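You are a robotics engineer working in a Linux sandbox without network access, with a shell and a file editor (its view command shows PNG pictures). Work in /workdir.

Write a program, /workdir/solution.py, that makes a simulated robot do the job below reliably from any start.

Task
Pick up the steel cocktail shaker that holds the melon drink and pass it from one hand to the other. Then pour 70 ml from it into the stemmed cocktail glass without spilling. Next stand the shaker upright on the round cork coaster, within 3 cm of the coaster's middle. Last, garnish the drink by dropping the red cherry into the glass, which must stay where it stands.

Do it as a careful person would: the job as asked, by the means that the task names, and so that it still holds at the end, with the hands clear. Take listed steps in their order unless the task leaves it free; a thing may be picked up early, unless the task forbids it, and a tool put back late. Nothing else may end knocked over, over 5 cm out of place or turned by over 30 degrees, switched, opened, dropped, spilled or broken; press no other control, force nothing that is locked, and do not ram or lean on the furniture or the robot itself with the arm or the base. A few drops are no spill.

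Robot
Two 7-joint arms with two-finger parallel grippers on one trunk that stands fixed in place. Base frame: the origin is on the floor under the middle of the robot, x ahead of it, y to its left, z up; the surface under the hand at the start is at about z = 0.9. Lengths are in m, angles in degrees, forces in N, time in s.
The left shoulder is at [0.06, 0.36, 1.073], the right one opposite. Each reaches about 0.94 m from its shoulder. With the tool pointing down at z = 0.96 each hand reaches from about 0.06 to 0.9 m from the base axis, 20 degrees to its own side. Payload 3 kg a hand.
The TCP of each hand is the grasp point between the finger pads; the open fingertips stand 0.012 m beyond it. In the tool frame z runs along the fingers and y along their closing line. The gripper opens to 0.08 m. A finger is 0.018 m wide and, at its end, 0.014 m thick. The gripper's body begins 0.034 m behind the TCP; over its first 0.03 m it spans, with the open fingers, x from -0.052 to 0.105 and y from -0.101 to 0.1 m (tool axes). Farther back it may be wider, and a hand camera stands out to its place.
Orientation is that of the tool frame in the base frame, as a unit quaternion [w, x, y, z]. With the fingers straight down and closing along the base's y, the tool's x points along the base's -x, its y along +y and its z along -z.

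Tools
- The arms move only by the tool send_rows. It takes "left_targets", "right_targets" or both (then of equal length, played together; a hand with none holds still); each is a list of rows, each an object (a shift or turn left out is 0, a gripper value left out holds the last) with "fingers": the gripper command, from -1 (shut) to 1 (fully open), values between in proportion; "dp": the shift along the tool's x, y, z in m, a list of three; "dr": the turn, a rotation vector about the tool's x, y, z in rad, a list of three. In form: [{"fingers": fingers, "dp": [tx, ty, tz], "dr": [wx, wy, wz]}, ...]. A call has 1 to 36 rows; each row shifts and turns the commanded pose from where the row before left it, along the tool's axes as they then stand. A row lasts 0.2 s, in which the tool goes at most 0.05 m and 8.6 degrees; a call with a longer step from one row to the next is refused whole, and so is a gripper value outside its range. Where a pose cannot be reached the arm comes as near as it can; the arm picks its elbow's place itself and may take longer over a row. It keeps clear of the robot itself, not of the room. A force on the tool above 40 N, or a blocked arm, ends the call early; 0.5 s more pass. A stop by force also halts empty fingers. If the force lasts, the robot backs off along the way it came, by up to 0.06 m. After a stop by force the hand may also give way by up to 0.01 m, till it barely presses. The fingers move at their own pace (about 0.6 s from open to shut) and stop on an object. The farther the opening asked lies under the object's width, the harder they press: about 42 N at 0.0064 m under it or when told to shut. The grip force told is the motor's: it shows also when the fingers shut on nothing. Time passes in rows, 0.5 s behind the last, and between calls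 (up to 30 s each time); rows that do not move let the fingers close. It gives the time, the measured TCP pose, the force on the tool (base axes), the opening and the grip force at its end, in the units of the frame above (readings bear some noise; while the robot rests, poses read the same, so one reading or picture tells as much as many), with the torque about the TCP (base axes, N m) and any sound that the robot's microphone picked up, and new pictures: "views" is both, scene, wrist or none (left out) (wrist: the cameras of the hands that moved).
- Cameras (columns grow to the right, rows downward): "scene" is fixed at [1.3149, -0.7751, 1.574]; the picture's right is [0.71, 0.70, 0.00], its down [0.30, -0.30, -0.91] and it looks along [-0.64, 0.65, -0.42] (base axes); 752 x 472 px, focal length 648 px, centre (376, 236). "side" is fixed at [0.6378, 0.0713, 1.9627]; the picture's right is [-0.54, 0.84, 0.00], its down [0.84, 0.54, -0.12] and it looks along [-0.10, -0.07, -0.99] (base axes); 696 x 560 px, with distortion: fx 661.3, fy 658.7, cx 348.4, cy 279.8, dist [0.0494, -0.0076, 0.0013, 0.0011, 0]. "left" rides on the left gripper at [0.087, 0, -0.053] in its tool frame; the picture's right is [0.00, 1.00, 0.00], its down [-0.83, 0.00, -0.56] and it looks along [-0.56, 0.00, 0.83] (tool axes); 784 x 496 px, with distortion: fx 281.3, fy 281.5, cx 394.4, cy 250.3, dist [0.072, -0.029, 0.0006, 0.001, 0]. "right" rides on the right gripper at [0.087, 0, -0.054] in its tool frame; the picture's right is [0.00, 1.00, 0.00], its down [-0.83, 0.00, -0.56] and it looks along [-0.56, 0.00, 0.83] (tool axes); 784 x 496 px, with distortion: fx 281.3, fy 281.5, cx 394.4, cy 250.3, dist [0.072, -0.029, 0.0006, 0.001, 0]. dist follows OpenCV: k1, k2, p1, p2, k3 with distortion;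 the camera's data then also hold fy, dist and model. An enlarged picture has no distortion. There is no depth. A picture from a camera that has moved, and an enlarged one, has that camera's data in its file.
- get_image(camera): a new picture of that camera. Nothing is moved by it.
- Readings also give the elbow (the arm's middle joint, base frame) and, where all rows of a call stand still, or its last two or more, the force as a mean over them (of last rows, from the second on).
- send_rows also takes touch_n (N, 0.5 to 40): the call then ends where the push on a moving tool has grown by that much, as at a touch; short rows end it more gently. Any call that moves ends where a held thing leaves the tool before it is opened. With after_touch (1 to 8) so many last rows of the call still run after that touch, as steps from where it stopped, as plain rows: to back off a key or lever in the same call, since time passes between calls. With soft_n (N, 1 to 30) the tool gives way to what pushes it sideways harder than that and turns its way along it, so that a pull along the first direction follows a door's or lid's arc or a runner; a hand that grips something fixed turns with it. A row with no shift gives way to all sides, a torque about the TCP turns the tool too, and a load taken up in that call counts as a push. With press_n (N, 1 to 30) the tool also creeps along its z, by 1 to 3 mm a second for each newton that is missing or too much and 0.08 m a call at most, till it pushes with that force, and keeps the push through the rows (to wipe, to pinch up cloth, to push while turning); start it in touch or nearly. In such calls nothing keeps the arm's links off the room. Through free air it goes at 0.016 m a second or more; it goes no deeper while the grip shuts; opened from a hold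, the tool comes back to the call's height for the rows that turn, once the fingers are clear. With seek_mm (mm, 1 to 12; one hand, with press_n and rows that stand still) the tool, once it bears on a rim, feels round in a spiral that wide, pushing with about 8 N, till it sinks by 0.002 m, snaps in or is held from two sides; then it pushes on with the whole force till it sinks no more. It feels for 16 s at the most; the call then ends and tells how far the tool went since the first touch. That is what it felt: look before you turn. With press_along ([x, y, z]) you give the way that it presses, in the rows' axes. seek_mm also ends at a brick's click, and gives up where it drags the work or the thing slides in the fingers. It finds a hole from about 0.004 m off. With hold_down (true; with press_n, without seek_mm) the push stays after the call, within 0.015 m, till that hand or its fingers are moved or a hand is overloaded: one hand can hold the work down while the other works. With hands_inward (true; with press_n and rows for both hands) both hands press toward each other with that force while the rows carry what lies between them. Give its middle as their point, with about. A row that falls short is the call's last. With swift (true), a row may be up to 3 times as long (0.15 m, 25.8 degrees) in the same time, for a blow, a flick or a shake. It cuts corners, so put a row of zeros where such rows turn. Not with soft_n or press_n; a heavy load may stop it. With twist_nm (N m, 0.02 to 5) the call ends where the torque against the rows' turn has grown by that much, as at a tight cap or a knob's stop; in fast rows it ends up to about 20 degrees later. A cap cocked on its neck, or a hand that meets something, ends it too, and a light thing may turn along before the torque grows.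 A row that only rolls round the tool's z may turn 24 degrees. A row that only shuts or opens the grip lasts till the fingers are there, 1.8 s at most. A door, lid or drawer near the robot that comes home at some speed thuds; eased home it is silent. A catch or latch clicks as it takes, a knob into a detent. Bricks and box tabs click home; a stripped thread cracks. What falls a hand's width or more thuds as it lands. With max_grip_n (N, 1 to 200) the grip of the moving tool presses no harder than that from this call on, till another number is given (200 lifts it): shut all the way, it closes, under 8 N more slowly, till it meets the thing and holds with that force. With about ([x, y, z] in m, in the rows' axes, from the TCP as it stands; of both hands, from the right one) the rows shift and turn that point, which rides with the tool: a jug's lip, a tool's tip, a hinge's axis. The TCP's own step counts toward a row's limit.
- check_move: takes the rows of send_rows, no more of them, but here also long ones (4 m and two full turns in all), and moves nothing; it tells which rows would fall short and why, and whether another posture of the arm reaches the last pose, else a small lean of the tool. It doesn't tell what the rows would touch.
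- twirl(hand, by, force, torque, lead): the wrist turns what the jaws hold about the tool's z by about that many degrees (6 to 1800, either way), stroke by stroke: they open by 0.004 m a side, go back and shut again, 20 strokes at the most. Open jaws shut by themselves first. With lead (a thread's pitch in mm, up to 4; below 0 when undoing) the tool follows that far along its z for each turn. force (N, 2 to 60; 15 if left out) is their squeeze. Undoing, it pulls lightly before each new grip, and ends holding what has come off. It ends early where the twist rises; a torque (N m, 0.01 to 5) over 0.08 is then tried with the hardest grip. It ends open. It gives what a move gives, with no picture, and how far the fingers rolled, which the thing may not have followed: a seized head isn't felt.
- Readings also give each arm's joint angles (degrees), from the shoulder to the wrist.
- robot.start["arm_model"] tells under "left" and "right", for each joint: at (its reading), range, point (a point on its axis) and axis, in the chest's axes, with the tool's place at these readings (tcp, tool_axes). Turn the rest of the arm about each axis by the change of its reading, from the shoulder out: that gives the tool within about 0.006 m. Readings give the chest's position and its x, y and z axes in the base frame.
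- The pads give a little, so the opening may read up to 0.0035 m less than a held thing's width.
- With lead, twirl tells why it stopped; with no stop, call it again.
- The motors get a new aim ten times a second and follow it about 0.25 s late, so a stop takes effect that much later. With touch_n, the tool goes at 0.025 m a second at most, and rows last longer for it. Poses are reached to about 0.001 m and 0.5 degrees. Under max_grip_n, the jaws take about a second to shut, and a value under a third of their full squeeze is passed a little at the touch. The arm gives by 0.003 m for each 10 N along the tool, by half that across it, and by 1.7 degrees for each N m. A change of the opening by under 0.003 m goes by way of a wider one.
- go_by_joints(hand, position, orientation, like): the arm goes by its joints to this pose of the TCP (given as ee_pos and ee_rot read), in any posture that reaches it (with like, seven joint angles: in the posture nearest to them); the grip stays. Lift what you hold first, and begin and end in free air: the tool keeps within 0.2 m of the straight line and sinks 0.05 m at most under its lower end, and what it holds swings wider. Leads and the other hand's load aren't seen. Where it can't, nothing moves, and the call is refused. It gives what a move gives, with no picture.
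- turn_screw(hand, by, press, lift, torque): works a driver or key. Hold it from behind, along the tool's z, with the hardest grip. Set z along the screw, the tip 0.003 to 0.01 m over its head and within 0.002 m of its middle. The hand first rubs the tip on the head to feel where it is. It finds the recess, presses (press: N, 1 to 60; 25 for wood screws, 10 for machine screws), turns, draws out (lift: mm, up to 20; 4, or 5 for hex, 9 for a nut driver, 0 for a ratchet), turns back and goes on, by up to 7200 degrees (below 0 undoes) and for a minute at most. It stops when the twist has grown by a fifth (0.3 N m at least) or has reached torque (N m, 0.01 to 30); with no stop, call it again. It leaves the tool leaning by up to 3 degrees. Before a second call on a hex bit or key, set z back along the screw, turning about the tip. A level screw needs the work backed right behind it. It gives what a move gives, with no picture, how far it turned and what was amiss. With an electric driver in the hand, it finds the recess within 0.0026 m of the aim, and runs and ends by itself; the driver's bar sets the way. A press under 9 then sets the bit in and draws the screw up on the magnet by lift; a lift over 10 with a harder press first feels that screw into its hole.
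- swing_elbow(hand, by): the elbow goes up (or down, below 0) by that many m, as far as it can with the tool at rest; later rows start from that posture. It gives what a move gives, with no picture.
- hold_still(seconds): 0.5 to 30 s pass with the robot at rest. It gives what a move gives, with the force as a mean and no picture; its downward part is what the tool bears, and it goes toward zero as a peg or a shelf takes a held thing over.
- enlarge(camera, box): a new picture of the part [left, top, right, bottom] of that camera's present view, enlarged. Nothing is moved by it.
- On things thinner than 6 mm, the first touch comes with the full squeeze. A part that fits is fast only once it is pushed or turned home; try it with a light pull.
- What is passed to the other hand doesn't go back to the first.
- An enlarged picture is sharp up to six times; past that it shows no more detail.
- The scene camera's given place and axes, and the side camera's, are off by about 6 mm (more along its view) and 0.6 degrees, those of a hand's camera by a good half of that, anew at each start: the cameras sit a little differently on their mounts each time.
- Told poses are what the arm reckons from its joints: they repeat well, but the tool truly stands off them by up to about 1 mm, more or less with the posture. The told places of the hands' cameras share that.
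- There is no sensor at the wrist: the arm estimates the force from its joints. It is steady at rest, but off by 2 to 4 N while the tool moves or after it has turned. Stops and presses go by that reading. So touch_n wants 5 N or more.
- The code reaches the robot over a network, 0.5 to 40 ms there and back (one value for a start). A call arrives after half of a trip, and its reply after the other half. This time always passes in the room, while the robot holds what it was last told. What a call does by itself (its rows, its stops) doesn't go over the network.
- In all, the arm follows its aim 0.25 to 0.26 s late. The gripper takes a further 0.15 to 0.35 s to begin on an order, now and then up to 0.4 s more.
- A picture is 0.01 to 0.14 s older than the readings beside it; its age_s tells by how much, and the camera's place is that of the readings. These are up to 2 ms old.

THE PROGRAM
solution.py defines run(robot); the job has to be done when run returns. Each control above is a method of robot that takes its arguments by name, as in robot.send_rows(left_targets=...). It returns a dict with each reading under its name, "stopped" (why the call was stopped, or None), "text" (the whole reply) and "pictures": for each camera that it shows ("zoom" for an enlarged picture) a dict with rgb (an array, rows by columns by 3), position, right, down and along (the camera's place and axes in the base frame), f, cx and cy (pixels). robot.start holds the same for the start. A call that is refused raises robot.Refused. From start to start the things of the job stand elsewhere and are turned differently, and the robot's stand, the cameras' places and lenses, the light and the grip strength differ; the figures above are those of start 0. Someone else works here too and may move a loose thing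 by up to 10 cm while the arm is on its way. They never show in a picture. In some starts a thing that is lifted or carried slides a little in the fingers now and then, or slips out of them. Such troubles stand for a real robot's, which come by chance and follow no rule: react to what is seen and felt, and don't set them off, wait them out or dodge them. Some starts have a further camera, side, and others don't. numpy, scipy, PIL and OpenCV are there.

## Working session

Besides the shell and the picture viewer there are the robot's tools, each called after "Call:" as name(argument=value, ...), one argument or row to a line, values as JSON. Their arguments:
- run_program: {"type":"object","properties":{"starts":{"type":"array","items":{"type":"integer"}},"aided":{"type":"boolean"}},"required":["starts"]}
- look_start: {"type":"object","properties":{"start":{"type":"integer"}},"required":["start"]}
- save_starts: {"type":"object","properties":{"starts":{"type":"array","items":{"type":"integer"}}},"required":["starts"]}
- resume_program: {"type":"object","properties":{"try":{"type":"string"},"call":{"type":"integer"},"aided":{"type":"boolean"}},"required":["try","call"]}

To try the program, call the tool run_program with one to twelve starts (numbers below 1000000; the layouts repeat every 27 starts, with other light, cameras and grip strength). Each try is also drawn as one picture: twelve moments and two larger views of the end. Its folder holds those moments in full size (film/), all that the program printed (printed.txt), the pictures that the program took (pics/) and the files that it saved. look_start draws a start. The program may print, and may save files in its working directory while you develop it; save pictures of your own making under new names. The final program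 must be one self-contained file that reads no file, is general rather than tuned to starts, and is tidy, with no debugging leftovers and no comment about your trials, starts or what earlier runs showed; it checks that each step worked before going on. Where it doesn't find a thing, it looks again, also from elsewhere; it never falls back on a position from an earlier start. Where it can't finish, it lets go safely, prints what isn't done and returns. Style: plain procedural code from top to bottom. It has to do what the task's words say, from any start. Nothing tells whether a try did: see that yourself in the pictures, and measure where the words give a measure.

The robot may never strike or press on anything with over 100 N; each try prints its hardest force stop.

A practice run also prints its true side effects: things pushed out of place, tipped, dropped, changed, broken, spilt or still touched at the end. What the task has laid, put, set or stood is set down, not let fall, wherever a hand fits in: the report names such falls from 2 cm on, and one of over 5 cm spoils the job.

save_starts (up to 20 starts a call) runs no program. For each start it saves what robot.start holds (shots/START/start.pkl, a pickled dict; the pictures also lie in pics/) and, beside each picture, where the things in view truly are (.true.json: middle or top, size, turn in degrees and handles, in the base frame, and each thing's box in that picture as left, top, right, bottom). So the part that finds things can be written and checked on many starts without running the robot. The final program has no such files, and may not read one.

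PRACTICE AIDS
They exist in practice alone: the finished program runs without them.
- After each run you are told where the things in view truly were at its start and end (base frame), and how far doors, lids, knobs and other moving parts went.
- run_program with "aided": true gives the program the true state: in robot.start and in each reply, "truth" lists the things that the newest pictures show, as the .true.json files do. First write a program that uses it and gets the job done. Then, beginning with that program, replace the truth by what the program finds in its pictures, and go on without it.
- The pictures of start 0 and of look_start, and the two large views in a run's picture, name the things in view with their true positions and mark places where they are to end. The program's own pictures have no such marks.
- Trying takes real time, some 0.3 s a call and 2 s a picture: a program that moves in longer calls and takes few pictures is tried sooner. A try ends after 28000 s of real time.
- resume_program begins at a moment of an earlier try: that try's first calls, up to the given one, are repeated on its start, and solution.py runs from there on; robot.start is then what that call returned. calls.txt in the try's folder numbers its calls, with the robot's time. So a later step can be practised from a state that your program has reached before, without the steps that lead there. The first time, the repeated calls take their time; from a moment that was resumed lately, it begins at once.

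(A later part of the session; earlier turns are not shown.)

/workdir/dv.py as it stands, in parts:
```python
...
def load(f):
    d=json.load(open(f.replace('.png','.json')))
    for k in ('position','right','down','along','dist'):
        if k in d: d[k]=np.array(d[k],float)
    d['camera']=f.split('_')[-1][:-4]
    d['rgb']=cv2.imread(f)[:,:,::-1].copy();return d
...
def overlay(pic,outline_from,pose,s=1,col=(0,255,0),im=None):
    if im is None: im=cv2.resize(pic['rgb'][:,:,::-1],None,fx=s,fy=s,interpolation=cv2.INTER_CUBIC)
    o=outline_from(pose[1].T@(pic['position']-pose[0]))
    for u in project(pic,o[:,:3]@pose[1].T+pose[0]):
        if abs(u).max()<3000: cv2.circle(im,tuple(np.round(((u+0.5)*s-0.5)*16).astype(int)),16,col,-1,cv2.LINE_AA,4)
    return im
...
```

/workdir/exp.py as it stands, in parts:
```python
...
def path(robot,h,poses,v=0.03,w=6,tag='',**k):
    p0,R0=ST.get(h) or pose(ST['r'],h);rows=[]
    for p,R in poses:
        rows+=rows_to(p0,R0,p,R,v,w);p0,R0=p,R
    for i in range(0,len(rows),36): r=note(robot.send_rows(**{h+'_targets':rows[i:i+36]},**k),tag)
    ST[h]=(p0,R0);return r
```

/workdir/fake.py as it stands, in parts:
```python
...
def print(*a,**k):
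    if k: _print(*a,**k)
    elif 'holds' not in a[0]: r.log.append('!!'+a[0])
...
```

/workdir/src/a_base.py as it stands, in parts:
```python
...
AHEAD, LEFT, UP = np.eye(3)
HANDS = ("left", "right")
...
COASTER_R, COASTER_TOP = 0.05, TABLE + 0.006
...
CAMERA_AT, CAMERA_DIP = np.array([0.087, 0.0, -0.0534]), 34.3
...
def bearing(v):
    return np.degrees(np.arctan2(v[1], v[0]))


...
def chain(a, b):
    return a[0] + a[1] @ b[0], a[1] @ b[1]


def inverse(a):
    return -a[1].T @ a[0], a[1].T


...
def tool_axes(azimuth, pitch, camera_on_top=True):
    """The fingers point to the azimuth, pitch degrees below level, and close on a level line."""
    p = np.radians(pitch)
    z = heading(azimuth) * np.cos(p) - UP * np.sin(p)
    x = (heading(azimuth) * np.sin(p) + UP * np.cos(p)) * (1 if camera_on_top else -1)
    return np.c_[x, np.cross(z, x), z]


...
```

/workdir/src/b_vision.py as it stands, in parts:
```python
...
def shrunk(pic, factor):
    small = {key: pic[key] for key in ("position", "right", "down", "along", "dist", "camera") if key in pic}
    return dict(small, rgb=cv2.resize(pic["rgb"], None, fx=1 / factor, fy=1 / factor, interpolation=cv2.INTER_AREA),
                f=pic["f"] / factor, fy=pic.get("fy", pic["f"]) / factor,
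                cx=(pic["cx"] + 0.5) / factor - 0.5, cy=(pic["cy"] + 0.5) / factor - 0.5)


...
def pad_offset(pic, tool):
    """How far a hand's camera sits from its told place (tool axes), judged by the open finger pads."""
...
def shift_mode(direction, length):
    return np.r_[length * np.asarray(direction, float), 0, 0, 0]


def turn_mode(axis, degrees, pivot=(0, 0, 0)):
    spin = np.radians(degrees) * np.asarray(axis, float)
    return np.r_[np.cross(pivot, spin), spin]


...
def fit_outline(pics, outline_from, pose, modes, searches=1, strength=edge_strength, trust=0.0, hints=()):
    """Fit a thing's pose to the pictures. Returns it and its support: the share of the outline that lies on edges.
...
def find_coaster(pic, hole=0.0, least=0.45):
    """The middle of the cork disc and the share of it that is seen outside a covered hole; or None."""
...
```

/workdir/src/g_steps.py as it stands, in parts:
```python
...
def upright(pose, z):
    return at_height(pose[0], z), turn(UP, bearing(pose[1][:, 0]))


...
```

```bash
cd /workdir && cat t_236.py; cat t_hall.py; sed -n 1,200p src/b_vision.py
```

```text
from dv import *
import dv
r='035_start236'
fs=sorted(glob.glob(f'runs/{r}/pics/*.png'))
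def tool_of(p):
    R=np.c_[p['right'],p['down'],p['along']]@np.array([[0,1,0],[-np.cos(np.radians(34.3)),0,-np.sin(np.radians(34.3))],[-np.sin(np.radians(34.3)),0,np.cos(np.radians(34.3))]])
    R=Rotation.from_matrix(R).as_matrix()
    return p['position']-R@CAMERA_AT,R
p0=load(fs[1]);off=pad_offset(p0,tool_of(p0));print(off)
w=SimpleNamespace(holder='right',hold=inverse(block_grip()))
rs=[f for f in fs if f.endswith('right.png')][2:]
for f in rs[:-2]:
    p=load(f);t=tool_of(p);p['position']=p['position']+t[1]@off
    dv.picture=lambda w,c:p; dv.tool_pose=lambda w,h:t
    ok=dv.measure_hold(w,['right']);g=inverse(w.hold);s=dv.held_shaker(w)
    sup=fine_fit([shrunk(p,2)],shaker_outline,s,np.array([shift_mode(AHEAD,1e-5)]),np.zeros(1),edge_strength)[1]
    print(os.path.basename(f)[:3],ok,'%.2f'%sup,g[0],'pitch %.1f'%-np.degrees(np.arcsin(g[1][2,2])),'tool pitch %.1f'%-np.degrees(np.arcsin(t[1][2,2])),t[0],'mid',(s[0]+s[1]@[0.016,0,0.079]).round(3))
from dv import *
from multiprocessing import Pool
def one(run):
    out=[]
    try: S=states(run)
    except Exception as e: return out
    import re
    holds={int(m[1]):m[2] for m in re.finditer(r"HOLD #(\d+) (\[.*?\])",open(f'runs/{run}/log.txt').read())}
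    byn={s['n']:s for s in S}
    for n,cams in holds.items():
        cams=eval(cams)
        ss=[byn.get(n-len(cams)+1+i) for i in range(len(cams))]
        if None in ss or [s['camera'] for s in ss]!=cams or ss[0]['holder'] is None or (n%3 and n>45): continue
        s=ss[-1];t=s['truth'].get('right cocktail shaker')
        if not t: continue
        pics={q['camera']:spic(q) for q in ss}
        w=SimpleNamespace(holder=s['holder'],hold=s['hold'])
        globals()['picture']=None
        import dv
        dv.picture=lambda w,c:pics[c]; dv.tool_pose=lambda w,h:s['tools'][h]
        t0=time.time();ok=dv.measure_hold(w,cams);p=dv.held_shaker(w)
        out.append((run,n,cams,ok,np.linalg.norm(p[0]+p[1]@[0.016,0,0.079]-t['centre'])*1000,tilt_of(p[1])-t['tilt'],time.time()-t0))
    return out
if __name__=='__main__':
    runs=[f[5:-10] for f in sorted(glob.glob('runs/*/state.pkl')) if int(f[5:8])>=int(sys.argv[1])]
    R=sum(Pool(os.cpu_count()).map(one,runs),[])
    e=np.array([r[4] for r in R]);print(len(R),np.percentile(e,[50,90,99,100]).round(1),'time',np.mean([r[6] for r in R]))
    for r in R:
        if r[4]>6 or abs(r[5])>4 or not r[3]: print(r)
# ---------------------------------------------------------------- pictures

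def project(pic, points):
    """Pixels of points in the base frame; those far out of view land outside the picture."""
    axes = np.array([pic["right"], pic["down"], pic["along"]])
    c = (points - pic["position"]) @ axes.T
    depth = np.maximum(c[..., 2], 1e-3)
    x, y = c[..., 0] / depth, c[..., 1] / depth
    if "dist" in pic:
        k1, k2, p1, p2, k3 = pic["dist"]
        r2 = np.minimum(x * x + y * y, 2.8)
        radial = 1 + r2 * (k1 + r2 * (k2 + r2 * k3))
        x, y = x * radial + p2 * r2 + 2 * x * (p1 * y + p2 * x) * (r2 < 2.8), \
            y * radial + p1 * r2 + 2 * y * (p1 * y + p2 * x) * (r2 < 2.8)
    return np.stack([pic["f"] * x + pic["cx"], pic.get("fy", pic["f"]) * y + pic["cy"]], axis=-1)


def sight_line(pic, pixel):
    xy = (np.asarray(pixel, float) - [pic["cx"], pic["cy"]]) / [pic["f"], pic.get("fy", pic["f"])]
    if "dist" in pic:
        xy = cv2.undistortPoints(xy.reshape(1, 1, 2), np.eye(3), np.asarray(pic["dist"], float)).ravel()
    return unit(xy[0] * pic["right"] + xy[1] * pic["down"] + pic["along"])


def on_level(pic, pixel, z):
    line = sight_line(pic, pixel)
    return pic["position"] + line * (z - pic["position"][2]) / min(line[2], -1e-6)


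def in_picture(pic, pixels, border=2):
    size = np.array(pic["rgb"].shape[1::-1])
    return np.all((pixels > border) & (pixels < size - 1 - border), axis=-1)


def sample(image, pixels):
    """Image values at an array of pixels (rows x columns x 2); zero outside."""
    maps = np.clip(pixels, -10, 5000).astype(np.float32)
    return np.concatenate([cv2.remap(image, maps[k:k + 30000], None, cv2.INTER_LINEAR)
                           for k in range(0, len(maps), 30000)])


def shrunk(pic, factor):
    small = {key: pic[key] for key in ("position", "right", "down", "along", "dist", "camera") if key in pic}
    return dict(small, rgb=cv2.resize(pic["rgb"], None, fx=1 / factor, fy=1 / factor, interpolation=cv2.INTER_AREA),
                f=pic["f"] / factor, fy=pic.get("fy", pic["f"]) / factor,
                cx=(pic["cx"] + 0.5) / factor - 0.5, cy=(pic["cy"] + 0.5) / factor - 0.5)


def log_grey(pic):
    if "grey" not in pic:
        pic["grey"] = cv2.GaussianBlur(np.log(pic["rgb"].mean(axis=2, dtype=np.float32) + 30), (0, 0), 0.9)
    return pic["grey"]


def colours(pic):
    """The picture's colours relative to the white of the bar top."""
    if "colours" not in pic:
        rgb = cv2.GaussianBlur(pic["rgb"].astype(np.float32), (0, 0), 0.8)
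        flat = rgb[::3, ::3].reshape(-1, 3)
        darkest = flat.min(axis=1)
        low, high = np.percentile(darkest, [75, 95])
        pic["colours"] = rgb / np.maximum(np.median(flat[(darkest >= low) & (darkest <= high)], axis=0), 1)
    return pic["colours"]


def edge_field(pic, blur):
    """The direction of nearby edges as (cos, sin) of the doubled angle, weak where there are none."""
    if ("edges", blur) not in pic:
        gy, gx = np.gradient(log_grey(pic))
        xx, yy, xy = (cv2.GaussianBlur(a, (0, 0), blur) for a in (gx * gx, gy * gy, gx * gy))
        pic["edges", blur] = np.dstack([yy - xx, -2 * xy]) / (xx + yy + 0.015 ** 2)[..., None]
    return pic["edges", blur]


def pad_offset(pic, tool):
    """How far a hand's camera sits from its told place (tool axes), judged by the open finger pads."""
    grey = colours(pic).mean(axis=2)
    lhs, rhs = np.zeros((3, 3)), np.zeros(3)
    for side in (-1, 1):
        pad = np.array([0.004, side * 0.0433, 0.0])
        u, v = project(pic, tool[0] + tool[1] @ pad).astype(int)
        dark = np.zeros(grey.shape, np.uint8)
        window = np.s_[v - 65:v + 65, u - 60:u + 60]
        dark[window] = grey[window] < 0.24
        dark = cv2.morphologyEx(dark, cv2.MORPH_OPEN, np.ones((13, 13), np.uint8))
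        _, _, stats, middles = cv2.connectedComponentsWithStats(dark)
        fitting = [m for s, m in zip(stats[1:], middles[1:]) if 1800 < s[4] < 4600]
        if len(fitting) != 1:
            return None
        line = tool[1].T @ sight_line(pic, fitting[0])
        across = np.eye(3) - np.outer(line, line)
        lhs, rhs = lhs + across, rhs + across @ pad
    offset = np.linalg.solve(lhs, rhs) - CAMERA_AT
    return offset if np.linalg.norm(offset) < 0.016 else None


# ---------------------------------------------------------------- outlines and their fit to pictures

def circle(middle, radius, n=48, u=(1, 0, 0), v=(0, 1, 0)):
    """An outline is an array of rows (point, tangent)."""
    a = np.linspace(0, 2 * np.pi, n, endpoint=False)[:, None]
    return np.hstack([np.asarray(middle) + radius * (np.cos(a) * u + np.sin(a) * v), np.cos(a) * v - np.sin(a) * u])


def segment(a, b):
    a, b = np.asarray(a, float), np.asarray(b, float)
    n = int(np.linalg.norm(b - a) / 0.005)
    return np.hstack([a + (np.arange(n)[:, None] + 0.5) / n * (b - a), np.tile(unit(b - a), (n, 1))])


def flap_axes(azimuth, reach):
    """Middle, hinge direction and upward direction of the open lid or strainer."""
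    out = heading(azimuth)
    rise = UP * np.cos(np.radians(13)) + out * np.sin(np.radians(13))
    return reach * out + 0.2 * UP, np.cross(UP, out), rise


def inside_shaker(p):
    inside = (np.hypot(p[..., 0], p[..., 1]) < BARREL_R - 0.001) & (abs(p[..., 2] - 0.079) < 0.077)
    for x0, x1, half, z0, z1 in BLOCKS:
        inside |= np.all((p > [x0, 0.001 - half, z0]) & (p < [x1 - 0.001, half - 0.001, z1 - 0.001]), axis=-1)
    for azimuth, reach, radius in FLAPS:
        middle, along, rise = flap_axes(azimuth, reach)
        d = p - middle
        inside |= (np.hypot(d @ along, d @ rise) < radius - 0.002) & (abs(d @ np.cross(along, rise)) < 0.003)
    return inside


def shaker_outline(eye):
    """The shaker's edges that can be seen from a point, all in the shaker's frame."""
    parts = [circle([0, 0, SHAKER_H - 0.001], RIM_R), circle([0, 0, SHAKER_H], 0.0325), circle([0, 0, 0.001], 0.0345)]
    spread = np.degrees(np.arccos(min(1.0, BARREL_R / np.hypot(eye[0], eye[1]))))
    for side in (-1, 1):
        flank = BARREL_R * heading(bearing(eye) + side * spread)
        parts.append(segment(flank + 0.01 * UP, flank + 0.15 * UP))
    for x0, x1, half, z0, z1 in BLOCKS:
        parts += [segment([x1, y, z0], [x1, y, z1]) for y in (-half, half)]
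        for z in (z0, z1):
            parts += [segment([x1, -half, z], [x1, half, z])] + [segment([x0, y, z], [x1, y, z]) for y in (-half, half)]
    for azimuth, reach, radius in FLAPS:
        middle, along, rise = flap_axes(azimuth, reach)
        parts.append(circle(middle, radius, 36, along, rise))
    outline = np.vstack(parts)
    points = outline[:, None, :3]
    toward_eye = points + unit(eye - points) * np.arange(0.005, 0.2, 0.004)[:, None]
    return outline[~inside_shaker(toward_eye).any(axis=1)]


def glass_outline(eye):
    """The glass's rim, about the rim's middle."""
    return circle([0, 0, 0], GLASS_R, 120)


def draw_outline(pic, outline, positions, rotations):
    """Pixels and unit tangents of an outline at many poses."""
    points = outline[:, :3] @ rotations.transpose(0, 2, 1) + positions[:, None]
    pixels = project(pic, points)
    ahead = project(pic, points + 1e-4 * outline[:, 3:] @ rotations.transpose(0, 2, 1)) - pixels
    return pixels, ahead / (np.linalg.norm(ahead, axis=-1, keepdims=True) + 1e-9)


def edge_support(pic, pixels, tangents, blur):
    """For each drawn outline, how well the picture's edges run along it (0 for clutter, 1 at best)."""
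    field = sample(edge_field(pic, blur), pixels)
    tx, ty = tangents[..., 0], tangents[..., 1]
    return (field[..., 0] * (tx * tx - ty * ty) + field[..., 1] * 2 * tx * ty).mean(axis=-1)


def varied(pose, modes, amounts):
    """Poses near a pose. A mode is a shift and a rotation vector in the thing's own frame."""
    twists = amounts @ modes
    return pose[0] + twists[:, :3] @ pose[1].T, pose[1] @ Rotation.from_rotvec(twists[:, 3:]).as_matrix()


def shift_mode(direction, length):
    return np.r_[length * np.asarray(direction, float), 0, 0, 0]


def turn_mode(axis, degrees, pivot=(0, 0, 0)):
    spin = np.radians(degrees) * np.asarray(axis, float)
    return np.r_[np.cross(pivot, spin), spin]


def outlines_at(pics, outline_from, pose, modes, amounts):
    positions, rotations = varied(pose, modes, amounts[None])
    return [outline_from(rotations[0].T @ (pic["position"] - positions[0])) for pic in pics]


def rough_fit(pics, outline_from, pose, modes, seed):
    """The amounts of the modes that lay the outline near edges, by a shrinking random search."""
    rng = np.random.default_rng(seed)
    best, spread = np.zeros(len(modes)), np.eye(len(modes))
    for blur, count in ((6, 3000), (4, 1000), (4, 600), (2.5, 500), (2.5, 400), (1.5, 400)):
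        tested = np.vstack([best, rng.multivariate_normal(best, spread, count)])
        score = -0.002 * (tested ** 2).sum(axis=1)
        for pic, outline in zip(pics, outlines_at(pics, outline_from, pose, modes, best)):
            score += edge_support(pic, *draw_outline(pic, outline[::2], *varied(pose, modes, tested)), blur) / len(pics)
        elite = tested[np.argsort(-score)[:count // 40]]
        best, spread = elite[0], np.cov(elite.T) + 0.03 * spread
    return best
```

```bash
cd /workdir && cat src/a_base.py src/d_moves.py; cat src/z_dev.py; ls -d */ | head -30
```

```text
"""Serve a melon cocktail.

The left hand lifts the shaker by its barrel and passes it to the right hand, which takes it by
the block on its back. The right hand pours in small steps while the left hand's camera meters
the drink in the glass, then stands the shaker on the coaster. Last, the cherry is dropped in.

A pose is a pair (position, rotation matrix). Lengths are in m and angles in degrees.
"""
from itertools import product
from types import SimpleNamespace

import cv2
import numpy as np
from scipy.spatial.transform import Rotation

AHEAD, LEFT, UP = np.eye(3)
HANDS = ("left", "right")
TABLE = 0.9
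WORK_AREA = ((0.40, 1.00), (-0.62, 0.75))

# The shaker's frame: origin under the barrel's middle, z up its axis, x toward the block.
BARREL_R, RIM_R, SHAKER_H = 0.0335, 0.035, 0.158
BLOCKS = ((0.033, 0.066, 0.02, 0.002, 0.099), (0.034, 0.058, 0.0175, 0.100, 0.145))
FLAPS = ((50, 0.0535, 0.035), (-50, 0.047, 0.031))
GLASS_R, GLASS_TOP = 0.05, TABLE + 0.14
# The inside of the glass's bowl: its radius at depths under the rim.
BOWL_DEPTHS = np.array([0.0, 10, 17, 22.4, 27.2, 33.8, 40.6, 45, 48, 49]) / 1000
BOWL_RADII = np.array([49.3, 48.9, 47.4, 45.1, 42.0, 36.8, 28.1, 19.5, 10, 0]) / 1000
COASTER_R, COASTER_TOP = 0.05, TABLE + 0.006
CHERRY_R, CHERRY_Z = 0.011, TABLE + 0.010

CAMERA_AT, CAMERA_DIP = np.array([0.087, 0.0, -0.0534]), 34.3
BARREL_GRIP_H, BLOCK_GRIP_H, LIP_AZIMUTH = 0.108, 0.076, -130
POUR_ML, ML_PER_DEGREE = 70, 11
CARRY_Z = GLASS_TOP + 0.035
CLEAR_Z = 1.33
# The fingers' azimuth and pitch.
CHERRY_GRIPS = list(product(range(-180, 180, 20), (90, 110, 72, 55, 40)))
CHERRY_DROPS = list(product(range(-180, 180, 15), (75, 55, 38, 24, 12)))


class Setback(Exception):
    """Something did not go as planned."""


# ---------------------------------------------------------------- geometry

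def unit(v):
    return v / np.linalg.norm(v, axis=-1, keepdims=True)


def turn(axis, degrees):
    return Rotation.from_rotvec(np.radians(degrees) * np.asarray(axis, float)).as_matrix()


def heading(degrees):
    return np.array([np.cos(np.radians(degrees)), np.sin(np.radians(degrees)), 0.0])


def bearing(v):
    return np.degrees(np.arctan2(v[1], v[0]))


def at_height(p, z):
    return np.array([p[0], p[1], z])


def apart(a, b):
    """Horizontal distance."""
    return float(np.hypot(a[0] - b[0], a[1] - b[1]))


def chain(a, b):
    return a[0] + a[1] @ b[0], a[1] @ b[1]


def inverse(a):
    return -a[1].T @ a[0], a[1].T


def shifted(pose, up=0.0, back=0.0):
    """The pose raised, and drawn back along its own z."""
    return pose[0] + up * UP - back * pose[1][:, 2], pose[1]


def rotation_vector(R):
    v = np.array([R[2, 1] - R[1, 2], R[0, 2] - R[2, 0], R[1, 0] - R[0, 1]]) / 2
    sine, cosine = np.linalg.norm(v), (np.trace(R) - 1) / 2
    if cosine < -0.9:
        return Rotation.from_matrix(R).as_rotvec()
    return v if sine < 1e-9 else v / sine * np.arctan2(sine, cosine)


def gap(a, b):
    """Distance and angle between two poses."""
    return np.linalg.norm(a[0] - b[0]), np.degrees(np.linalg.norm(rotation_vector(a[1].T @ b[1])))


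def tilt_of(R):
    return np.degrees(np.arccos(np.clip(R[2, 2], -1, 1)))


def tool_axes(azimuth, pitch, camera_on_top=True):
    """The fingers point to the azimuth, pitch degrees below level, and close on a level line."""
    p = np.radians(pitch)
    z = heading(azimuth) * np.cos(p) - UP * np.sin(p)
    x = (heading(azimuth) * np.sin(p) + UP * np.cos(p)) * (1 if camera_on_top else -1)
    return np.c_[x, np.cross(z, x), z]


def between(start, poses, step, degrees):
    """Poses at small steps along the straight lines from start through the given poses."""
    out = []
    for end in poses:
        distance, angle = gap(start, end)
        n = max(1, int(np.ceil(max(distance / step, angle / degrees))))
        spin = rotation_vector(start[1].T @ end[1])
        for k in np.arange(1, n + 1) / n:
            out.append((start[0] + k * (end[0] - start[0]), start[1] @ turn(spin, np.degrees(k))))
        start = end
    return out


# ---------------------------------------------------------------- moving

def tool_pose(w, hand):
    return np.array(w.now[hand + "_ee_pos"]), Rotation.from_quat(np.roll(w.now[hand + "_ee_rot"], -1)).as_matrix()


def posture(w, hand):
    return np.radians(w.now[hand + "_joint angles"])


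def width(w, hand):
    return w.now[hand + "_grip_width"]


def other(hand):
    return HANDS[hand == "left"]


def set_fingers(w, hand, opening, **options):
    w.now = w.robot.send_rows(**{hand + "_targets": [{"fingers": opening / 0.04 - 1}]}, **options)


def send_path(w, hand, poses, step=0.035, degrees=7, start=None, **options):
    """Move along straight lines through the poses. Returns why the hand did not arrive, or None."""
    here, rows = start or tool_pose(w, hand), []
    for pose in between(here, poses, step, degrees):
        shift, spin = chain(inverse(here), pose)
        rows.append({"dp": shift.tolist(), "dr": rotation_vector(spin).tolist()})
        here = pose
    for k in range(0, len(rows), 36):
        w.now = w.robot.send_rows(**{hand + "_targets": rows[k:k + 36]}, **options)
        if w.now["stopped"] or "out of reach" in w.now["text"]:
            break
    distance, angle = gap(tool_pose(w, hand), poses[-1])
    return w.now["stopped"] or ("it fell short" if distance > 0.01 or angle > 5 else None)


def move(w, hand, poses, **options):
    hindrance = send_path(w, hand, poses, **options)
    if hindrance:
        raise Setback(f"the {hand} hand did not get there ({hindrance})")


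def riding_balls(opening=0.08, hold=None):
    """Balls for the hand and, given its pose in the tool frame, the shaker."""
    return np.vstack([HAND_BALLS, finger_balls(opening)] + ([placed(hold, SHAKER_BALLS)] if hold else []))


def present_balls(w, hand):
    return riding_balls(width(w, hand), w.hold if w.holder == hand else None)


def obstacles_for(w, hand, but=()):
    """The other arm with its load and the things on the bar top, but for those named."""
    rows, beside = [BEYOND_WORK_AREA], other(hand)
    if "arm" not in but:
        riding = riding_balls(width(w, beside)) if "shaker" in but else present_balls(w, beside)
        rows += list(as_obstacles(arm_balls(w.arms[beside], posture(w, beside)[None], riding[None])[0]))
    for name, pose in w.things.items():
        if name not in but:
            rows += [[*(pose[0] + pose[1] @ [x, y, 0])[:2], radius, TABLE + bottom, TABLE + top, 0]
                     for x, y, radius, bottom, top in DRUMS[name]]
    return np.array(rows)


def best_of(grades, costs):
    """The index of the best path that can be done, or None."""
    worth = np.where(grades > 0, np.sqrt(grades) - costs, -np.inf)
    return int(np.argmax(worth)) if grades.max() > 0 else None


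def choose(w, hand, paths, costs, purpose):
    """The index of the best of the paths from where the arm stands."""
    best = best_of(rehearse(w.arms[hand], [posture(w, hand)] * len(paths), paths), np.array(costs))
    if best is None:
        raise Setback(f"the {hand} hand has no clear way to {purpose}")
    return best


def overhead(arm, pose):
    """A pose high over the things: above the given one, or as much nearer to the shoulder as the reach demands."""
    top = at_height(pose[0], max(pose[0][2], CLEAR_Z))
    wrist = top - 0.21 * pose[1][:, 2] - arm["points"][0]
    too_far = np.hypot(*wrist[:2]) - np.sqrt(max(0.68 ** 2 - wrist[2] ** 2, 0.09))
    return top - max(too_far, 0) * unit(at_height(wrist, 0)), pose[1]


def swing_is_clear(arm, start, end, riding, obstacles):
    """Whether the arm stays well clear of everything when its joints go evenly from one posture to another."""
    balls = arm_balls(arm, np.linspace(start, end, 16), np.tile(riding, (16, 1, 1)))
    return clearance(balls, obstacles).min() > 0.04 and (balls[..., 2] - balls[..., 3]).min() > TABLE + 0.05


def plan_approach(w, hand, paths, costs, any_will_do=False):
    """The best way onto one of the paths: straight, over the top, or over the top in another posture.

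    Returns its worth, the path's index, the poses on the way and the other posture; or None.
    """
    arm, here, q = w.arms[hand], tool_pose(w, hand), posture(w, hand)
    free = present_balls(w, hand), obstacles_for(w, hand)
    over, tops = overhead(arm, here), [overhead(arm, path[0][0]) for path in paths]

    def graded(ways):
        grades = rehearse(arm, [q if new is None else new for _, _, new, _ in ways],
                          [[(pose, *free) for pose in lead] + paths[k] for k, lead, new, _ in ways])
        extra = np.array([costs[k] + cost for k, _, _, cost in ways])
        best = best_of(grades, extra)
        return [] if best is None else [(np.sqrt(grades[best]) - extra[best], *ways[best][:3])]

    plans = graded([(k, [here, here], None, 0.0) for k in range(len(paths))]
                   + [(k, [over, top], None, 0.05) for k, top in enumerate(tops)])
    good_enough = plans and (any_will_do or plans[0][0] > 0.7 - min(costs))
    if not good_enough and w.holder is None and rehearse(arm, [q], [[(over, *free)]])[0] > 0:
        lifted = solve_joints(arm, q[None], over[0][None], over[1][None], 12, 0)[0][0]
        known, ways = {}, []
        for k, top in enumerate(tops):
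            key = top[0].tobytes() + top[1].tobytes()
            if key not in known:
                known[key] = [new for new in postures_at(arm, top) if swing_is_clear(arm, lifted, new, *free)]
            ways += [(k, [top], new, 0.15) for new in known[key]]
        plans += graded(ways) if ways else []
    return max(plans, key=lambda plan: plan[0], default=None)


def approach(w, hand, paths, costs, purpose):
    """Bring the hand to the first pose of the best of the paths and return that path's index."""
    for any_will_do in (False, False, True):
        plan = plan_approach(w, hand, paths, costs, any_will_do)
        if plan is None:
            break
        _, k, lead, new_posture = plan
        if new_posture is None:
            move(w, hand, lead + [paths[k][0][0]])
            return k
        move(w, hand, [overhead(w.arms[hand], tool_pose(w, hand))])
        w.now = w.robot.go_by_joints(hand=hand, position=lead[0][0].tolist(), like=np.degrees(new_posture).tolist(),
                                     orientation=np.roll(Rotation.from_matrix(lead[0][1]).as_quat(), 1).tolist())
    raise Setback(f"the {hand} hand has no clear way to {purpose}")




# ================= development logging only
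import pickle, os, time, sys
_print = print
def print(*a):
    with open('log.txt', 'a') as f: _print(*a, file=f)
    if not str(a[0]).startswith('  ') or 'SETBACK' in a[0] or 'text:' in a[0]: _print(*a)
np.set_printoptions(precision=4, suppress=True, linewidth=170)
DEV = {"truth": {}, "n": 0}
NAMES = {"shaker": "right cocktail shaker", "glass": "cocktail glass", "coaster": "coaster", "cherry": "cocktail cherry"}
class Logged:
    def __init__(s, robot):
        s.r = robot; s.start = robot.start; s.Refused = robot.Refused; s.keep(robot.start)
    def keep(s, r):
        for t in r.get("truth") or []: DEV["truth"][t["name"]] = t
    def __getattr__(s, name):
        def call(**k):
            r = getattr(s.r, name)(**k); s.keep(r); DEV["n"] += 1
            if "clock" in r and name not in ("get_image", "enlarge") and (r["stopped"] or len(k.get("right_targets", [0, 0])) != 1 or "fingers" in k["right_targets"][0]):
                h = "left" if "left_targets" in k else "right" if "right_targets" in k else k.get("hand", "right")
                rows = k.get(h + "_targets", [])
                print(f'   #{DEV["n"]} {r["clock"]:.0f}s {name[:4]} {h[0]}{len(rows)}', np.round(r[h + "_ee_pos"], 3), np.round(r[h + "_joint angles"]).astype(int), "F", r[h + "_contact_force"], "w", r[h + "_grip_width"], r[h + "_grip_force"], "STOP " + str(r["stopped"]) if r["stopped"] else "", r.get("sound") or r.get("sounds") or "")
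                extra = [l for l in r["text"].split("\n") if "out of reach" in l or not l.startswith(("left", "right", "chest", "clock"))]
                if extra and not r["stopped"]: print("      text:", extra)
            return r
        return call
def true_of(name):
    t = DEV["truth"].get(NAMES[name])
    return t and {k: v for k, v in t.items() if k in ("centre", "yaw", "tilt", "foot_top_z")}
_spot = spot
def spot(w, name, pics):
    shift = _spot(w, name, pics); p = w.things.get(name); t = true_of(name)
    c = p and p[0] + (p[1] @ [0.016, 0, 0] if name == "shaker" else 0)
    print(f'  SPOT #{DEV["n"]}', name, [q["camera"] for q in pics], "shift", shift if shift is None else round(shift, 4), c, p and round(bearing(p[1][:, 0]), 1), "ERR", t and p and ((c - t["centre"])[:2] * 1000).round(1))
    return shift
_fit = fit_outline
def fit_outline(*a, **k):
    r = _fit(*a, **k); DEV["sup"] = r[1]; return r
_mh = measure_hold
def measure_hold(w, pics):
    old = w.hold; ok = _mh(w, pics); p = held_shaker(w); g = inverse(w.hold)
    print(f'  HOLD #{DEV["n"]}', list(pics), f'sup {DEV["sup"]:.2f} tcp', g[0], "pitch %.1f" % -np.degrees(np.arcsin(g[1][2, 2])), "mid", p[0] + p[1] @ [0.016, 0, 0.079], "tilt %.1f yaw %.1f" % (tilt_of(p[1]), bearing(p[1][:, 0]) - 90), true_of("shaker"))
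    return ok
_best = best_of
def best_of(g, c):
    k = _best(g, c); DEV["grade"] = g[k] if k is not None else 0; return k
def _wrap(name):
    f = globals()[name]
    def g(w, hand, paths, costs, purpose):
        k = f(w, hand, paths, costs, purpose); R = paths[k][0][0][1]
        print(f'  PLAN {hand} {purpose}: {DEV["grade"]:.2f} az {bearing(R[:, 0] + R[:, 2]):.0f} pitch {-np.degrees(np.arcsin(R[2, 2])):.0f}'); return k
    globals()[name] = g
for _n in ("choose", "approach"): _wrap(_n)
_picture = corrected
def corrected(w, camera, pic):
    DEV["w"] = w; out = _picture(w, camera, pic)
    with open("state.pkl", "ab") as f:
        pickle.dump({"n": DEV["n"], "camera": camera, "zoom": "dist" not in pic and camera in HANDS, "position": out["position"], "things": dict(w.things), "holder": w.holder, "hold": w.hold, "tools": {h: tool_pose(w, h) for h in HANDS}, "truth": dict(DEV["truth"]), "clock": w.now["clock"]}, f)
    return out
_dg = drink_in_glass
def drink_in_glass(w, box):
    v = _dg(w, box); print(f'  METER {w.now["clock"]:.1f}s tilt {tilt_of(held_shaker(w)[1]):.1f} ml {v:.1f} sup {DEV["sup"]:.2f}', true_of("shaker")); return v
_fc = find_coaster
def find_coaster(pic, hole=0.0, least=0.45):
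    r = _fc(pic, hole, least)
    if hole: print("  RING", pic["camera"], r)
    return r
_init = Setback.__init__
def _i(s, *a): print("  SETBACK", *a); _init(s, *a)
Setback.__init__ = _i
KNOCK = False
if KNOCK:
    def stand_shaker_on_coaster(w):
        p, R = tool_pose(w, "left"); g = w.things["glass"][0]
        move(w, "right", [shifted(tool_pose(w, "right"), 0.15)])
        set_fingers(w, "left", 0)
        d = unit(at_height(g - p, 0))
        send_path(w, "left", [(at_height(p, 1.03), R), (at_height(g, 1.03) - 0.11 * d, R)], step=0.02)
        send_path(w, "left", [(at_height(g, 1.015) + 0.08 * d, R)], step=0.1, swift=True)
        w.robot.hold_still(seconds=8)
    def garnish(w): pass
_run = run
def run(robot):
    _run(Logged(robot))
    sys.stdout.flush()
__pycache__/
pics/
runs/
shots/
src/
src_bak1/
src_bak2/
src_bak3/
start0/
tmp/
```

```bash
cd /workdir && sed -n 200,250p src/b_vision.py; cat dv.py; python3 t_236.py; ls runs/035_start236/pics | tail -32 | tr '\n' ' '; sed -n 105,135p runs/035_start236/calls.txt | cut -c1-150
```

```text
    return best


def edge_strength(grey, pixels, normals):
    return abs(sample(grey, pixels + normals) - sample(grey, pixels - normals))


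def line_strength(grey, pixels, normals):
    beside = (sample(grey, pixels + 2.5 * normals) + sample(grey, pixels - 2.5 * normals)) / 2
    return np.maximum(beside - sample(grey, pixels), 0)


def fine_fit(pics, outline_from, pose, modes, best, strength):
    """Settle the outline on the nearest edges or dark lines by least squares. Returns the pose and its support."""
    n = len(modes)
    for reach in (6, 5, 4, 3, 3, 3):
        offsets = np.arange(-reach, reach + 0.01, 0.25)
        nudged = varied(pose, modes, best + np.vstack([np.zeros(n), 1e-3 * np.eye(n)]))
        rows, misses, strengths = [], [], []
        for pic, outline in zip(pics, outlines_at(pics, outline_from, pose, modes, best)):
            pixels, tangents = draw_outline(pic, outline, *nudged)
            seen = in_picture(pic, pixels[0], reach + 2)
            if seen.mean() < 0.15:
                return pose, 0.0
            pixels, normals = pixels[:, seen], tangents[0, seen] @ [[0, 1], [-1, 0]]
            line = pixels[0][:, None] + offsets[:, None] * normals[:, None]
            slope = strength(log_grey(pic), line, normals[:, None])
            peak = np.argmax(slope * np.exp(-0.5 * (offsets / reach) ** 2), axis=1)
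            strengths.append(slope[np.arange(len(peak)), peak] * (abs(offsets[peak]) < reach))
            misses.append(offsets[peak])
            rows.append(((pixels[1:] - pixels[0]) * normals).sum(axis=2).T / 1e-3)
        rows, misses, strengths = np.vstack(rows), np.concatenate(misses), np.concatenate(strengths)
        step = np.zeros(n)
        for _ in range(4):
            weights = 0.1 * strengths / (strengths + 0.05) / (1 + ((misses - rows @ step) / (reach / 2)) ** 2)
            step = np.linalg.solve(rows.T @ (weights[:, None] * rows) + np.eye(n), rows.T @ (weights * misses) - best)
        best = best + step
    positions, rotations = varied(pose, modes, best[None])
    support = []
    for pic, outline in zip(pics, outlines_at(pics, outline_from, pose, modes, best)):
        pixels, tangents = draw_outline(pic, outline, positions, rotations)
        seen = in_picture(pic, pixels[0])
        support.append(edge_support(pic, pixels[:, seen], tangents[:, seen], 1.5)[0] if seen.any() else 0.0)
    return (positions[0], rotations[0]), float(np.mean(support))


def fit_outline(pics, outline_from, pose, modes, searches=1, strength=edge_strength, trust=0.0, hints=()):
    """Fit a thing's pose to the pictures. Returns it and its support: the share of the outline that lies on edges.

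    The modes tell how far it is likely to be from the given pose; a fit found farther off must be better by trust.
    Hints are further amounts of the modes to start from.
import json,pickle,glob,time,sys,os
for f in sorted(glob.glob('/workdir/src/[a-y]_*.py')): exec(compile(open(f).read(),f,'exec'))
np.set_printoptions(precision=4,suppress=True,linewidth=170)
def things(s):
    th={}
    for f in glob.glob(f'shots/{s}/pics/*.true.json'):
        for t in json.load(open(f))['things']: th[t['name']]=t
    return th
def truth(s):
    th=things(s)
    o=[np.array(th[k]['centre']) for k in ('right cocktail shaker','cocktail glass','coaster','cocktail cherry')]
    o[0]=o[0]-[0.016,0,0.079];return o
def tpose(r,h):
    q=r[h+'_ee_rot'];return np.array(r[h+'_ee_pos'],float),Rotation.from_quat([*q[1:],q[0]]).as_matrix()
def load(f):
    d=json.load(open(f.replace('.png','.json')))
    for k in ('position','right','down','along','dist'):
        if k in d: d[k]=np.array(d[k],float)
    d['camera']=f.split('_')[-1][:-4]
    d['rgb']=cv2.imread(f)[:,:,::-1].copy();return d
def start(s,cal=True):
    d=pickle.load(open(f'shots/{s}/start.pkl','rb'))
    for c,p in d['pictures'].items():
        p['camera']=c
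        if c in HANDS and cal:
            t=tpose(d,c);o=pad_offset(p,t);p['off']=o
            if o is not None: p['position']=p['position']+t[1]@o
    return d
def overlay(pic,outline_from,pose,s=1,col=(0,255,0),im=None):
    if im is None: im=cv2.resize(pic['rgb'][:,:,::-1],None,fx=s,fy=s,interpolation=cv2.INTER_CUBIC)
    o=outline_from(pose[1].T@(pic['position']-pose[0]))
    for u in project(pic,o[:,:3]@pose[1].T+pose[0]):
        if abs(u).max()<3000: cv2.circle(im,tuple(np.round(((u+0.5)*s-0.5)*16).astype(int)),16,col,-1,cv2.LINE_AA,4)
    return im
def states(run):
    """pictures of a run with the logged state"""
    S=[]
    with open(f'runs/{run}/state.pkl','rb') as f:
        while True:
            try: S.append(pickle.load(f))
            except EOFError: break
    files=sorted(glob.glob(f'runs/{run}/pics/*.png'));out=[];used=set()
    for s in S:
        if not isinstance(s,dict): continue
        name='zoom' if s['zoom'] else s['camera']
        fs=[f for f in files if f.endswith('_'+name+'.png') and f not in used]
        if not fs: continue
        used.add(fs[0]);s['file']=fs[0];out.append(s)
    return out
def spic(s):
    p=load(s['file']);p['position']=s['position'];p['camera']=s['camera'];return p
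[-0.0013  0.0004  0.0051]
033 True 0.60 [0.0474 0.0001 0.0768] pitch 5.7 tool pitch 4.5 [ 0.5341 -0.1496  1.1491] mid [ 0.512 -0.128  1.152]
041 True 0.58 [0.0473 0.0001 0.0768] pitch 3.7 tool pitch 5.7 [ 0.8778 -0.1607  1.1512] mid [ 0.886 -0.13   1.152]
044 True 0.68 [ 0.0469 -0.      0.0773] pitch 3.8 tool pitch 34.1 [ 0.859  -0.136   1.1029] mid [ 0.871 -0.112  1.088]
047 True 0.68 [0.0469 0.     0.0773] pitch 3.8 tool pitch 34.1 [ 0.859  -0.1362  1.1026] mid [ 0.871 -0.112  1.087]
051 True 0.66 [ 0.0467 -0.      0.0772] pitch 3.8 tool pitch 35.0 [ 0.8585 -0.1354  1.1039] mid [ 0.871 -0.112  1.088]
054 True 0.68 [ 0.0467 -0.      0.0772] pitch 3.8 tool pitch 36.1 [ 0.8584 -0.1355  1.1059] mid [ 0.871 -0.113  1.09 ]
058 True 0.70 [ 0.0469 -0.0001  0.0775] pitch 3.9 tool pitch 36.5 [ 0.8574 -0.1347  1.1076] mid [ 0.871 -0.112  1.091]
061 True 0.70 [ 0.047  -0.0001  0.0776] pitch 4.0 tool pitch 37.5 [ 0.8574 -0.1337  1.1097] mid [ 0.871 -0.112  1.092]
065 True 0.70 [ 0.0471 -0.0001  0.0776] pitch 4.1 tool pitch 38.1 [ 0.8569 -0.133   1.1111] mid [ 0.871 -0.112  1.093]
068 True 0.69 [ 0.0471 -0.0001  0.0777] pitch 4.1 tool pitch 38.5 [ 0.8557 -0.1324  1.1136] mid [ 0.871 -0.112  1.095]
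072 True 0.66 [ 0.0472 -0.0001  0.0777] pitch 4.1 tool pitch 39.0 [ 0.8548 -0.1303  1.116 ] mid [ 0.87  -0.111  1.097]
075 True 0.66 [ 0.0472 -0.0002  0.0778] pitch 4.2 tool pitch 39.4 [ 0.8541 -0.129   1.1178] mid [ 0.87  -0.11   1.099]
079 True 0.66 [ 0.047  -0.0002  0.0778] pitch 4.1 tool pitch 39.8 [ 0.8528 -0.1273  1.1199] mid [ 0.869 -0.109  1.101]
082 True 0.67 [ 0.047  -0.0001  0.0778] pitch 4.1 tool pitch 39.8 [ 0.8527 -0.1271  1.1206] mid [ 0.869 -0.109  1.101]
088 True 0.65 [ 0.0471 -0.0001  0.0778] pitch 4.1 tool pitch 39.7 [ 0.8515 -0.1268  1.121 ] mid [ 0.868 -0.109  1.102]
094 True 0.67 [ 0.0465 -0.      0.0773] pitch 3.6 tool pitch 39.7 [ 0.8525 -0.126   1.122 ] mid [ 0.869 -0.109  1.103]
100 True 0.67 [ 0.0467 -0.0001  0.0773] pitch 3.6 tool pitch 39.9 [ 0.8516 -0.1259  1.1221] mid [ 0.868 -0.108  1.103]
106 True 0.66 [ 0.0467 -0.0001  0.0773] pitch 3.6 tool pitch 39.7 [ 0.8522 -0.1255  1.122 ] mid [ 0.869 -0.108  1.103]
112 True 0.66 [ 0.0468 -0.0001  0.0774] pitch 3.6 tool pitch 39.7 [ 0.8514 -0.1253  1.1224] mid [ 0.868 -0.108  1.103]
118 True 0.68 [ 0.0468 -0.0001  0.0773] pitch 3.6 tool pitch 39.7 [ 0.8516 -0.125   1.1222] mid [ 0.868 -0.108  1.103]
129 True 0.56 [ 0.0471 -0.      0.0768] pitch 3.6 tool pitch 4.2 [ 0.8768 -0.1629  1.1523] mid [ 0.885 -0.133  1.154]
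137 True 0.58 [ 0.042  -0.0002  0.0773] pitch -4.4 tool pitch 3.3 [ 0.7356 -0.2687  1.0321] mid [ 0.758 -0.256  1.03 ]
138 True 0.58 [ 0.0412 -0.      0.0775] pitch -5.4 tool pitch 3.3 [ 0.7356 -0.2687  1.0322] mid [ 0.757 -0.256  1.03 ]
143 True 0.57 [ 0.0415 -0.0003  0.0774] pitch -5.1 tool pitch -4.7 [ 0.7449 -0.2656  0.9855] mid [ 0.767 -0.253  0.987]
144 True 0.59 [ 0.0416 -0.0003  0.0772] pitch -4.8 tool pitch -4.7 [ 0.7449 -0.2656  0.9855] mid [ 0.767 -0.253  0.987]
147 True 0.58 [ 0.0415 -0.0004  0.0772] pitch -4.8 tool pitch -4.7 [ 0.7449 -0.2656  0.9855] mid [ 0.767 -0.253  0.987]
142_left.json 142_left.png 143_right.json 143_right.png 144_right.json 144_right.png 146_scene.json 146_scene.png 147_right.json 147_right.png 148_left.json 148_left.png 149_side.json 149_side.png 152_left.json 152_left.png 153_right.json 153_right.png 159_left.json 159_left.png 161_left.json 161_left.png 168_left.json 168_left.png 174_scene.json 174_scene.png 175_right.json 175_right.png 176_left.json 176_left.png 177_side.json 177_side.png 105 165.1 s enlarge
106 168.3 s hold_still
107 168.3 s enlarge
108 168.5 s get_image
109 173.1 s send_rows
110 175.5 s send_rows
111 175.6 s get_image
112 175.6 s get_image
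113 175.7 s get_image
114 175.8 s get_image
115 175.8 s get_image
116 177.8 s get_image
117 179.8 s send_rows
118 181.3 s send_rows
119 183.8 s send_rows
120 183.8 s get_image
121 183.8 s get_image
122 185.6 s get_image
123 186.5 s get_image
124 186.5 s get_image
125 186.6 s get_image
126 186.6 s get_image
127 187.9 s send_rows
128 189.4 s send_rows
129 189.5 s get_image
130 189.5 s get_image
131 192.1 s send_rows
132 194.1 s send_rows
133 195.5 s send_rows
134 199.8 s send_rows
135 199.8 s get_image
```

```bash
cd /workdir && ls runs/035_start236/pics/*.png | sed -n '1,200p' | tail -24 | xargs -n1 basename | tr '\n' ' '; cat > t_236b.py <<'EOF'
from dv import *
import dv
r='035_start236'
fs=sorted(glob.glob(f'runs/{r}/pics/*.png'))
def tool_of(p):
    R=np.c_[p['right'],p['down'],p['along']]@np.array([[0,1,0],[-np.cos(np.radians(34.3)),0,-np.sin(np.radians(34.3))],[-np.sin(np.radians(34.3)),0,np.cos(np.radians(34.3))]])
    R=Rotation.from_matrix(R).as_matrix()
    return p['position']-R@CAMERA_AT,R
offs={}
for f in fs[:4]:
    p=load(f)
    if p['camera'] in HANDS: offs[p['camera']]=pad_offset(p,tool_of(p))
def L(n):
    f=[f for f in fs if os.path.basename(f).startswith('%03d'%n)][0];p=load(f);t=tool_of(p)
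    if p['camera'] in HANDS: p['position']=p['position']+t[1]@offs[p['camera']]
    return p,t
if __name__=='__main__':
    ims=[]
    hold=inverse((np.array([0.0471,0,0.0768]),tool_axes(180,3.6)))
    bad=inverse((np.array([0.042,0,0.0773]),tool_axes(180,-4.4)))
    for n in (129,137):
        p,t=L(n)
        im=overlay(p,shaker_outline,chain(t,hold),1)
        if n==137: im=overlay(p,shaker_outline,chain(t,bad),1,(0,0,255),im)
        ims.append(im)
    cv2.imwrite('tmp/o.png',np.hstack(ims))
EOF
python3 t_236b.py
```

```text
128_zoom.png 129_right.png 133_scene.png 134_left.png 135_side.png 136_left.png 137_right.png 138_right.png 142_left.png 143_right.png 144_right.png 146_scene.png 147_right.png 148_left.png 149_side.png 152_left.png 153_right.png 159_left.png 161_left.png 168_left.png 174_scene.png 175_right.png 176_left.png 177_side.png 
```

View /workdir/tmp/o.png

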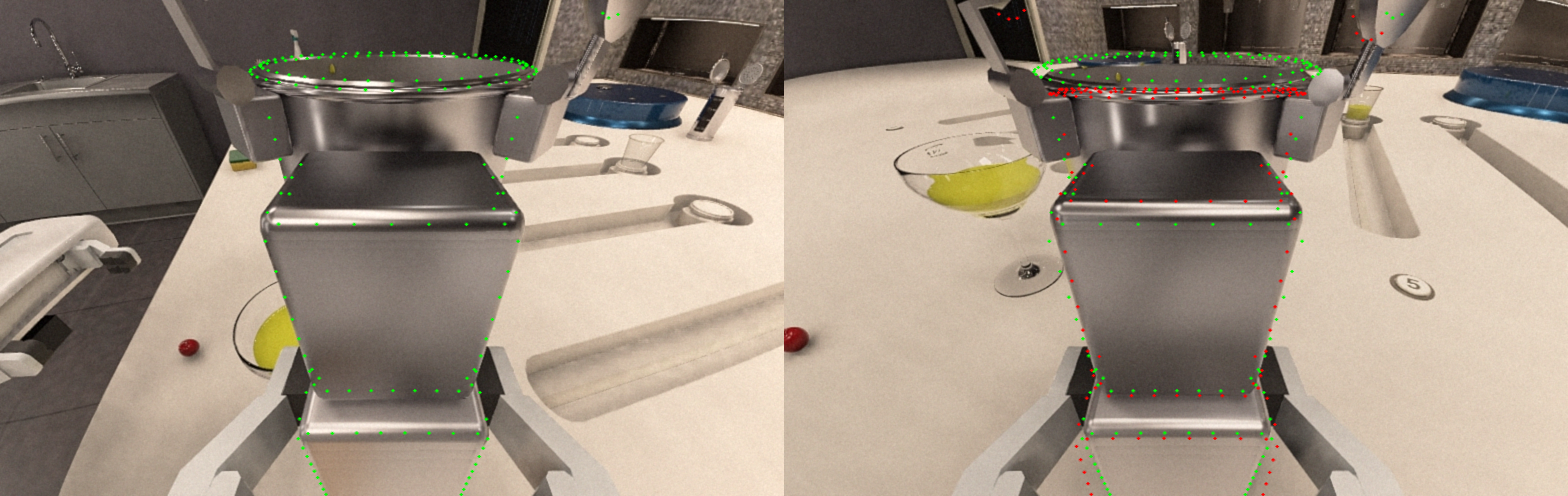

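```bash
cd /workdir && cat runs/035_start236/printed.txt; ls runs/035_start236/; cat > t_236c.py <<'EOF'
from t_236b import *
hold=inverse((np.array([0.0415,0,0.0772]),tool_axes(180,-4.8)))
p,t=L(147)
prior=upright(chain(t,hold),COASTER_TOP);print('prior',prior[0],bearing(prior[1][:,0]))
pics=[L(152)[0],L(153)[0]]
modes = [shift_mode(AHEAD, 0.005), shift_mode(LEFT, 0.005), turn_mode(UP, 5)]
pose,sup=fit_outline([shrunk(q,2) for q in pics],shaker_outline,prior,modes,searches=2,trust=0.1)
print(pose[0],bearing(pose[1][:,0]),sup,'mid',pose[0]+pose[1]@[0.016,0,0])
print([find_coaster(q,hole=0.04,least=0.2) for q in pics])
ims=[overlay(q,shaker_outline,pose) for q in pics]
p2,t2=L(142);p3,t3=L(138)
ims+= [overlay(p2,shaker_outline,chain(t3,hold)),overlay(L(148)[0],shaker_outline,chain(t,hold))]
cv2.imwrite('tmp/o.png',np.vstack([np.hstack(ims[:2]),np.hstack(ims[2:])]))
EOF
python3 t_236c.py
```

```text
The glass holds 69 ml.
calls.txt
film
film.png
pics
printed.txt
solution.py
prior [ 0.781  -0.2454  0.906 ] -150.7044347914156
[ 0.7963 -0.2352  0.906 ] -148.6258709526626 0.40181849008565274 mid [ 0.7826 -0.2435  0.906 ]
[(array([ 0.774, -0.247,  0.906]), 0.394766241312027), (array([ 0.772, -0.251,  0.906]), 0.6280520558357239)]
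```

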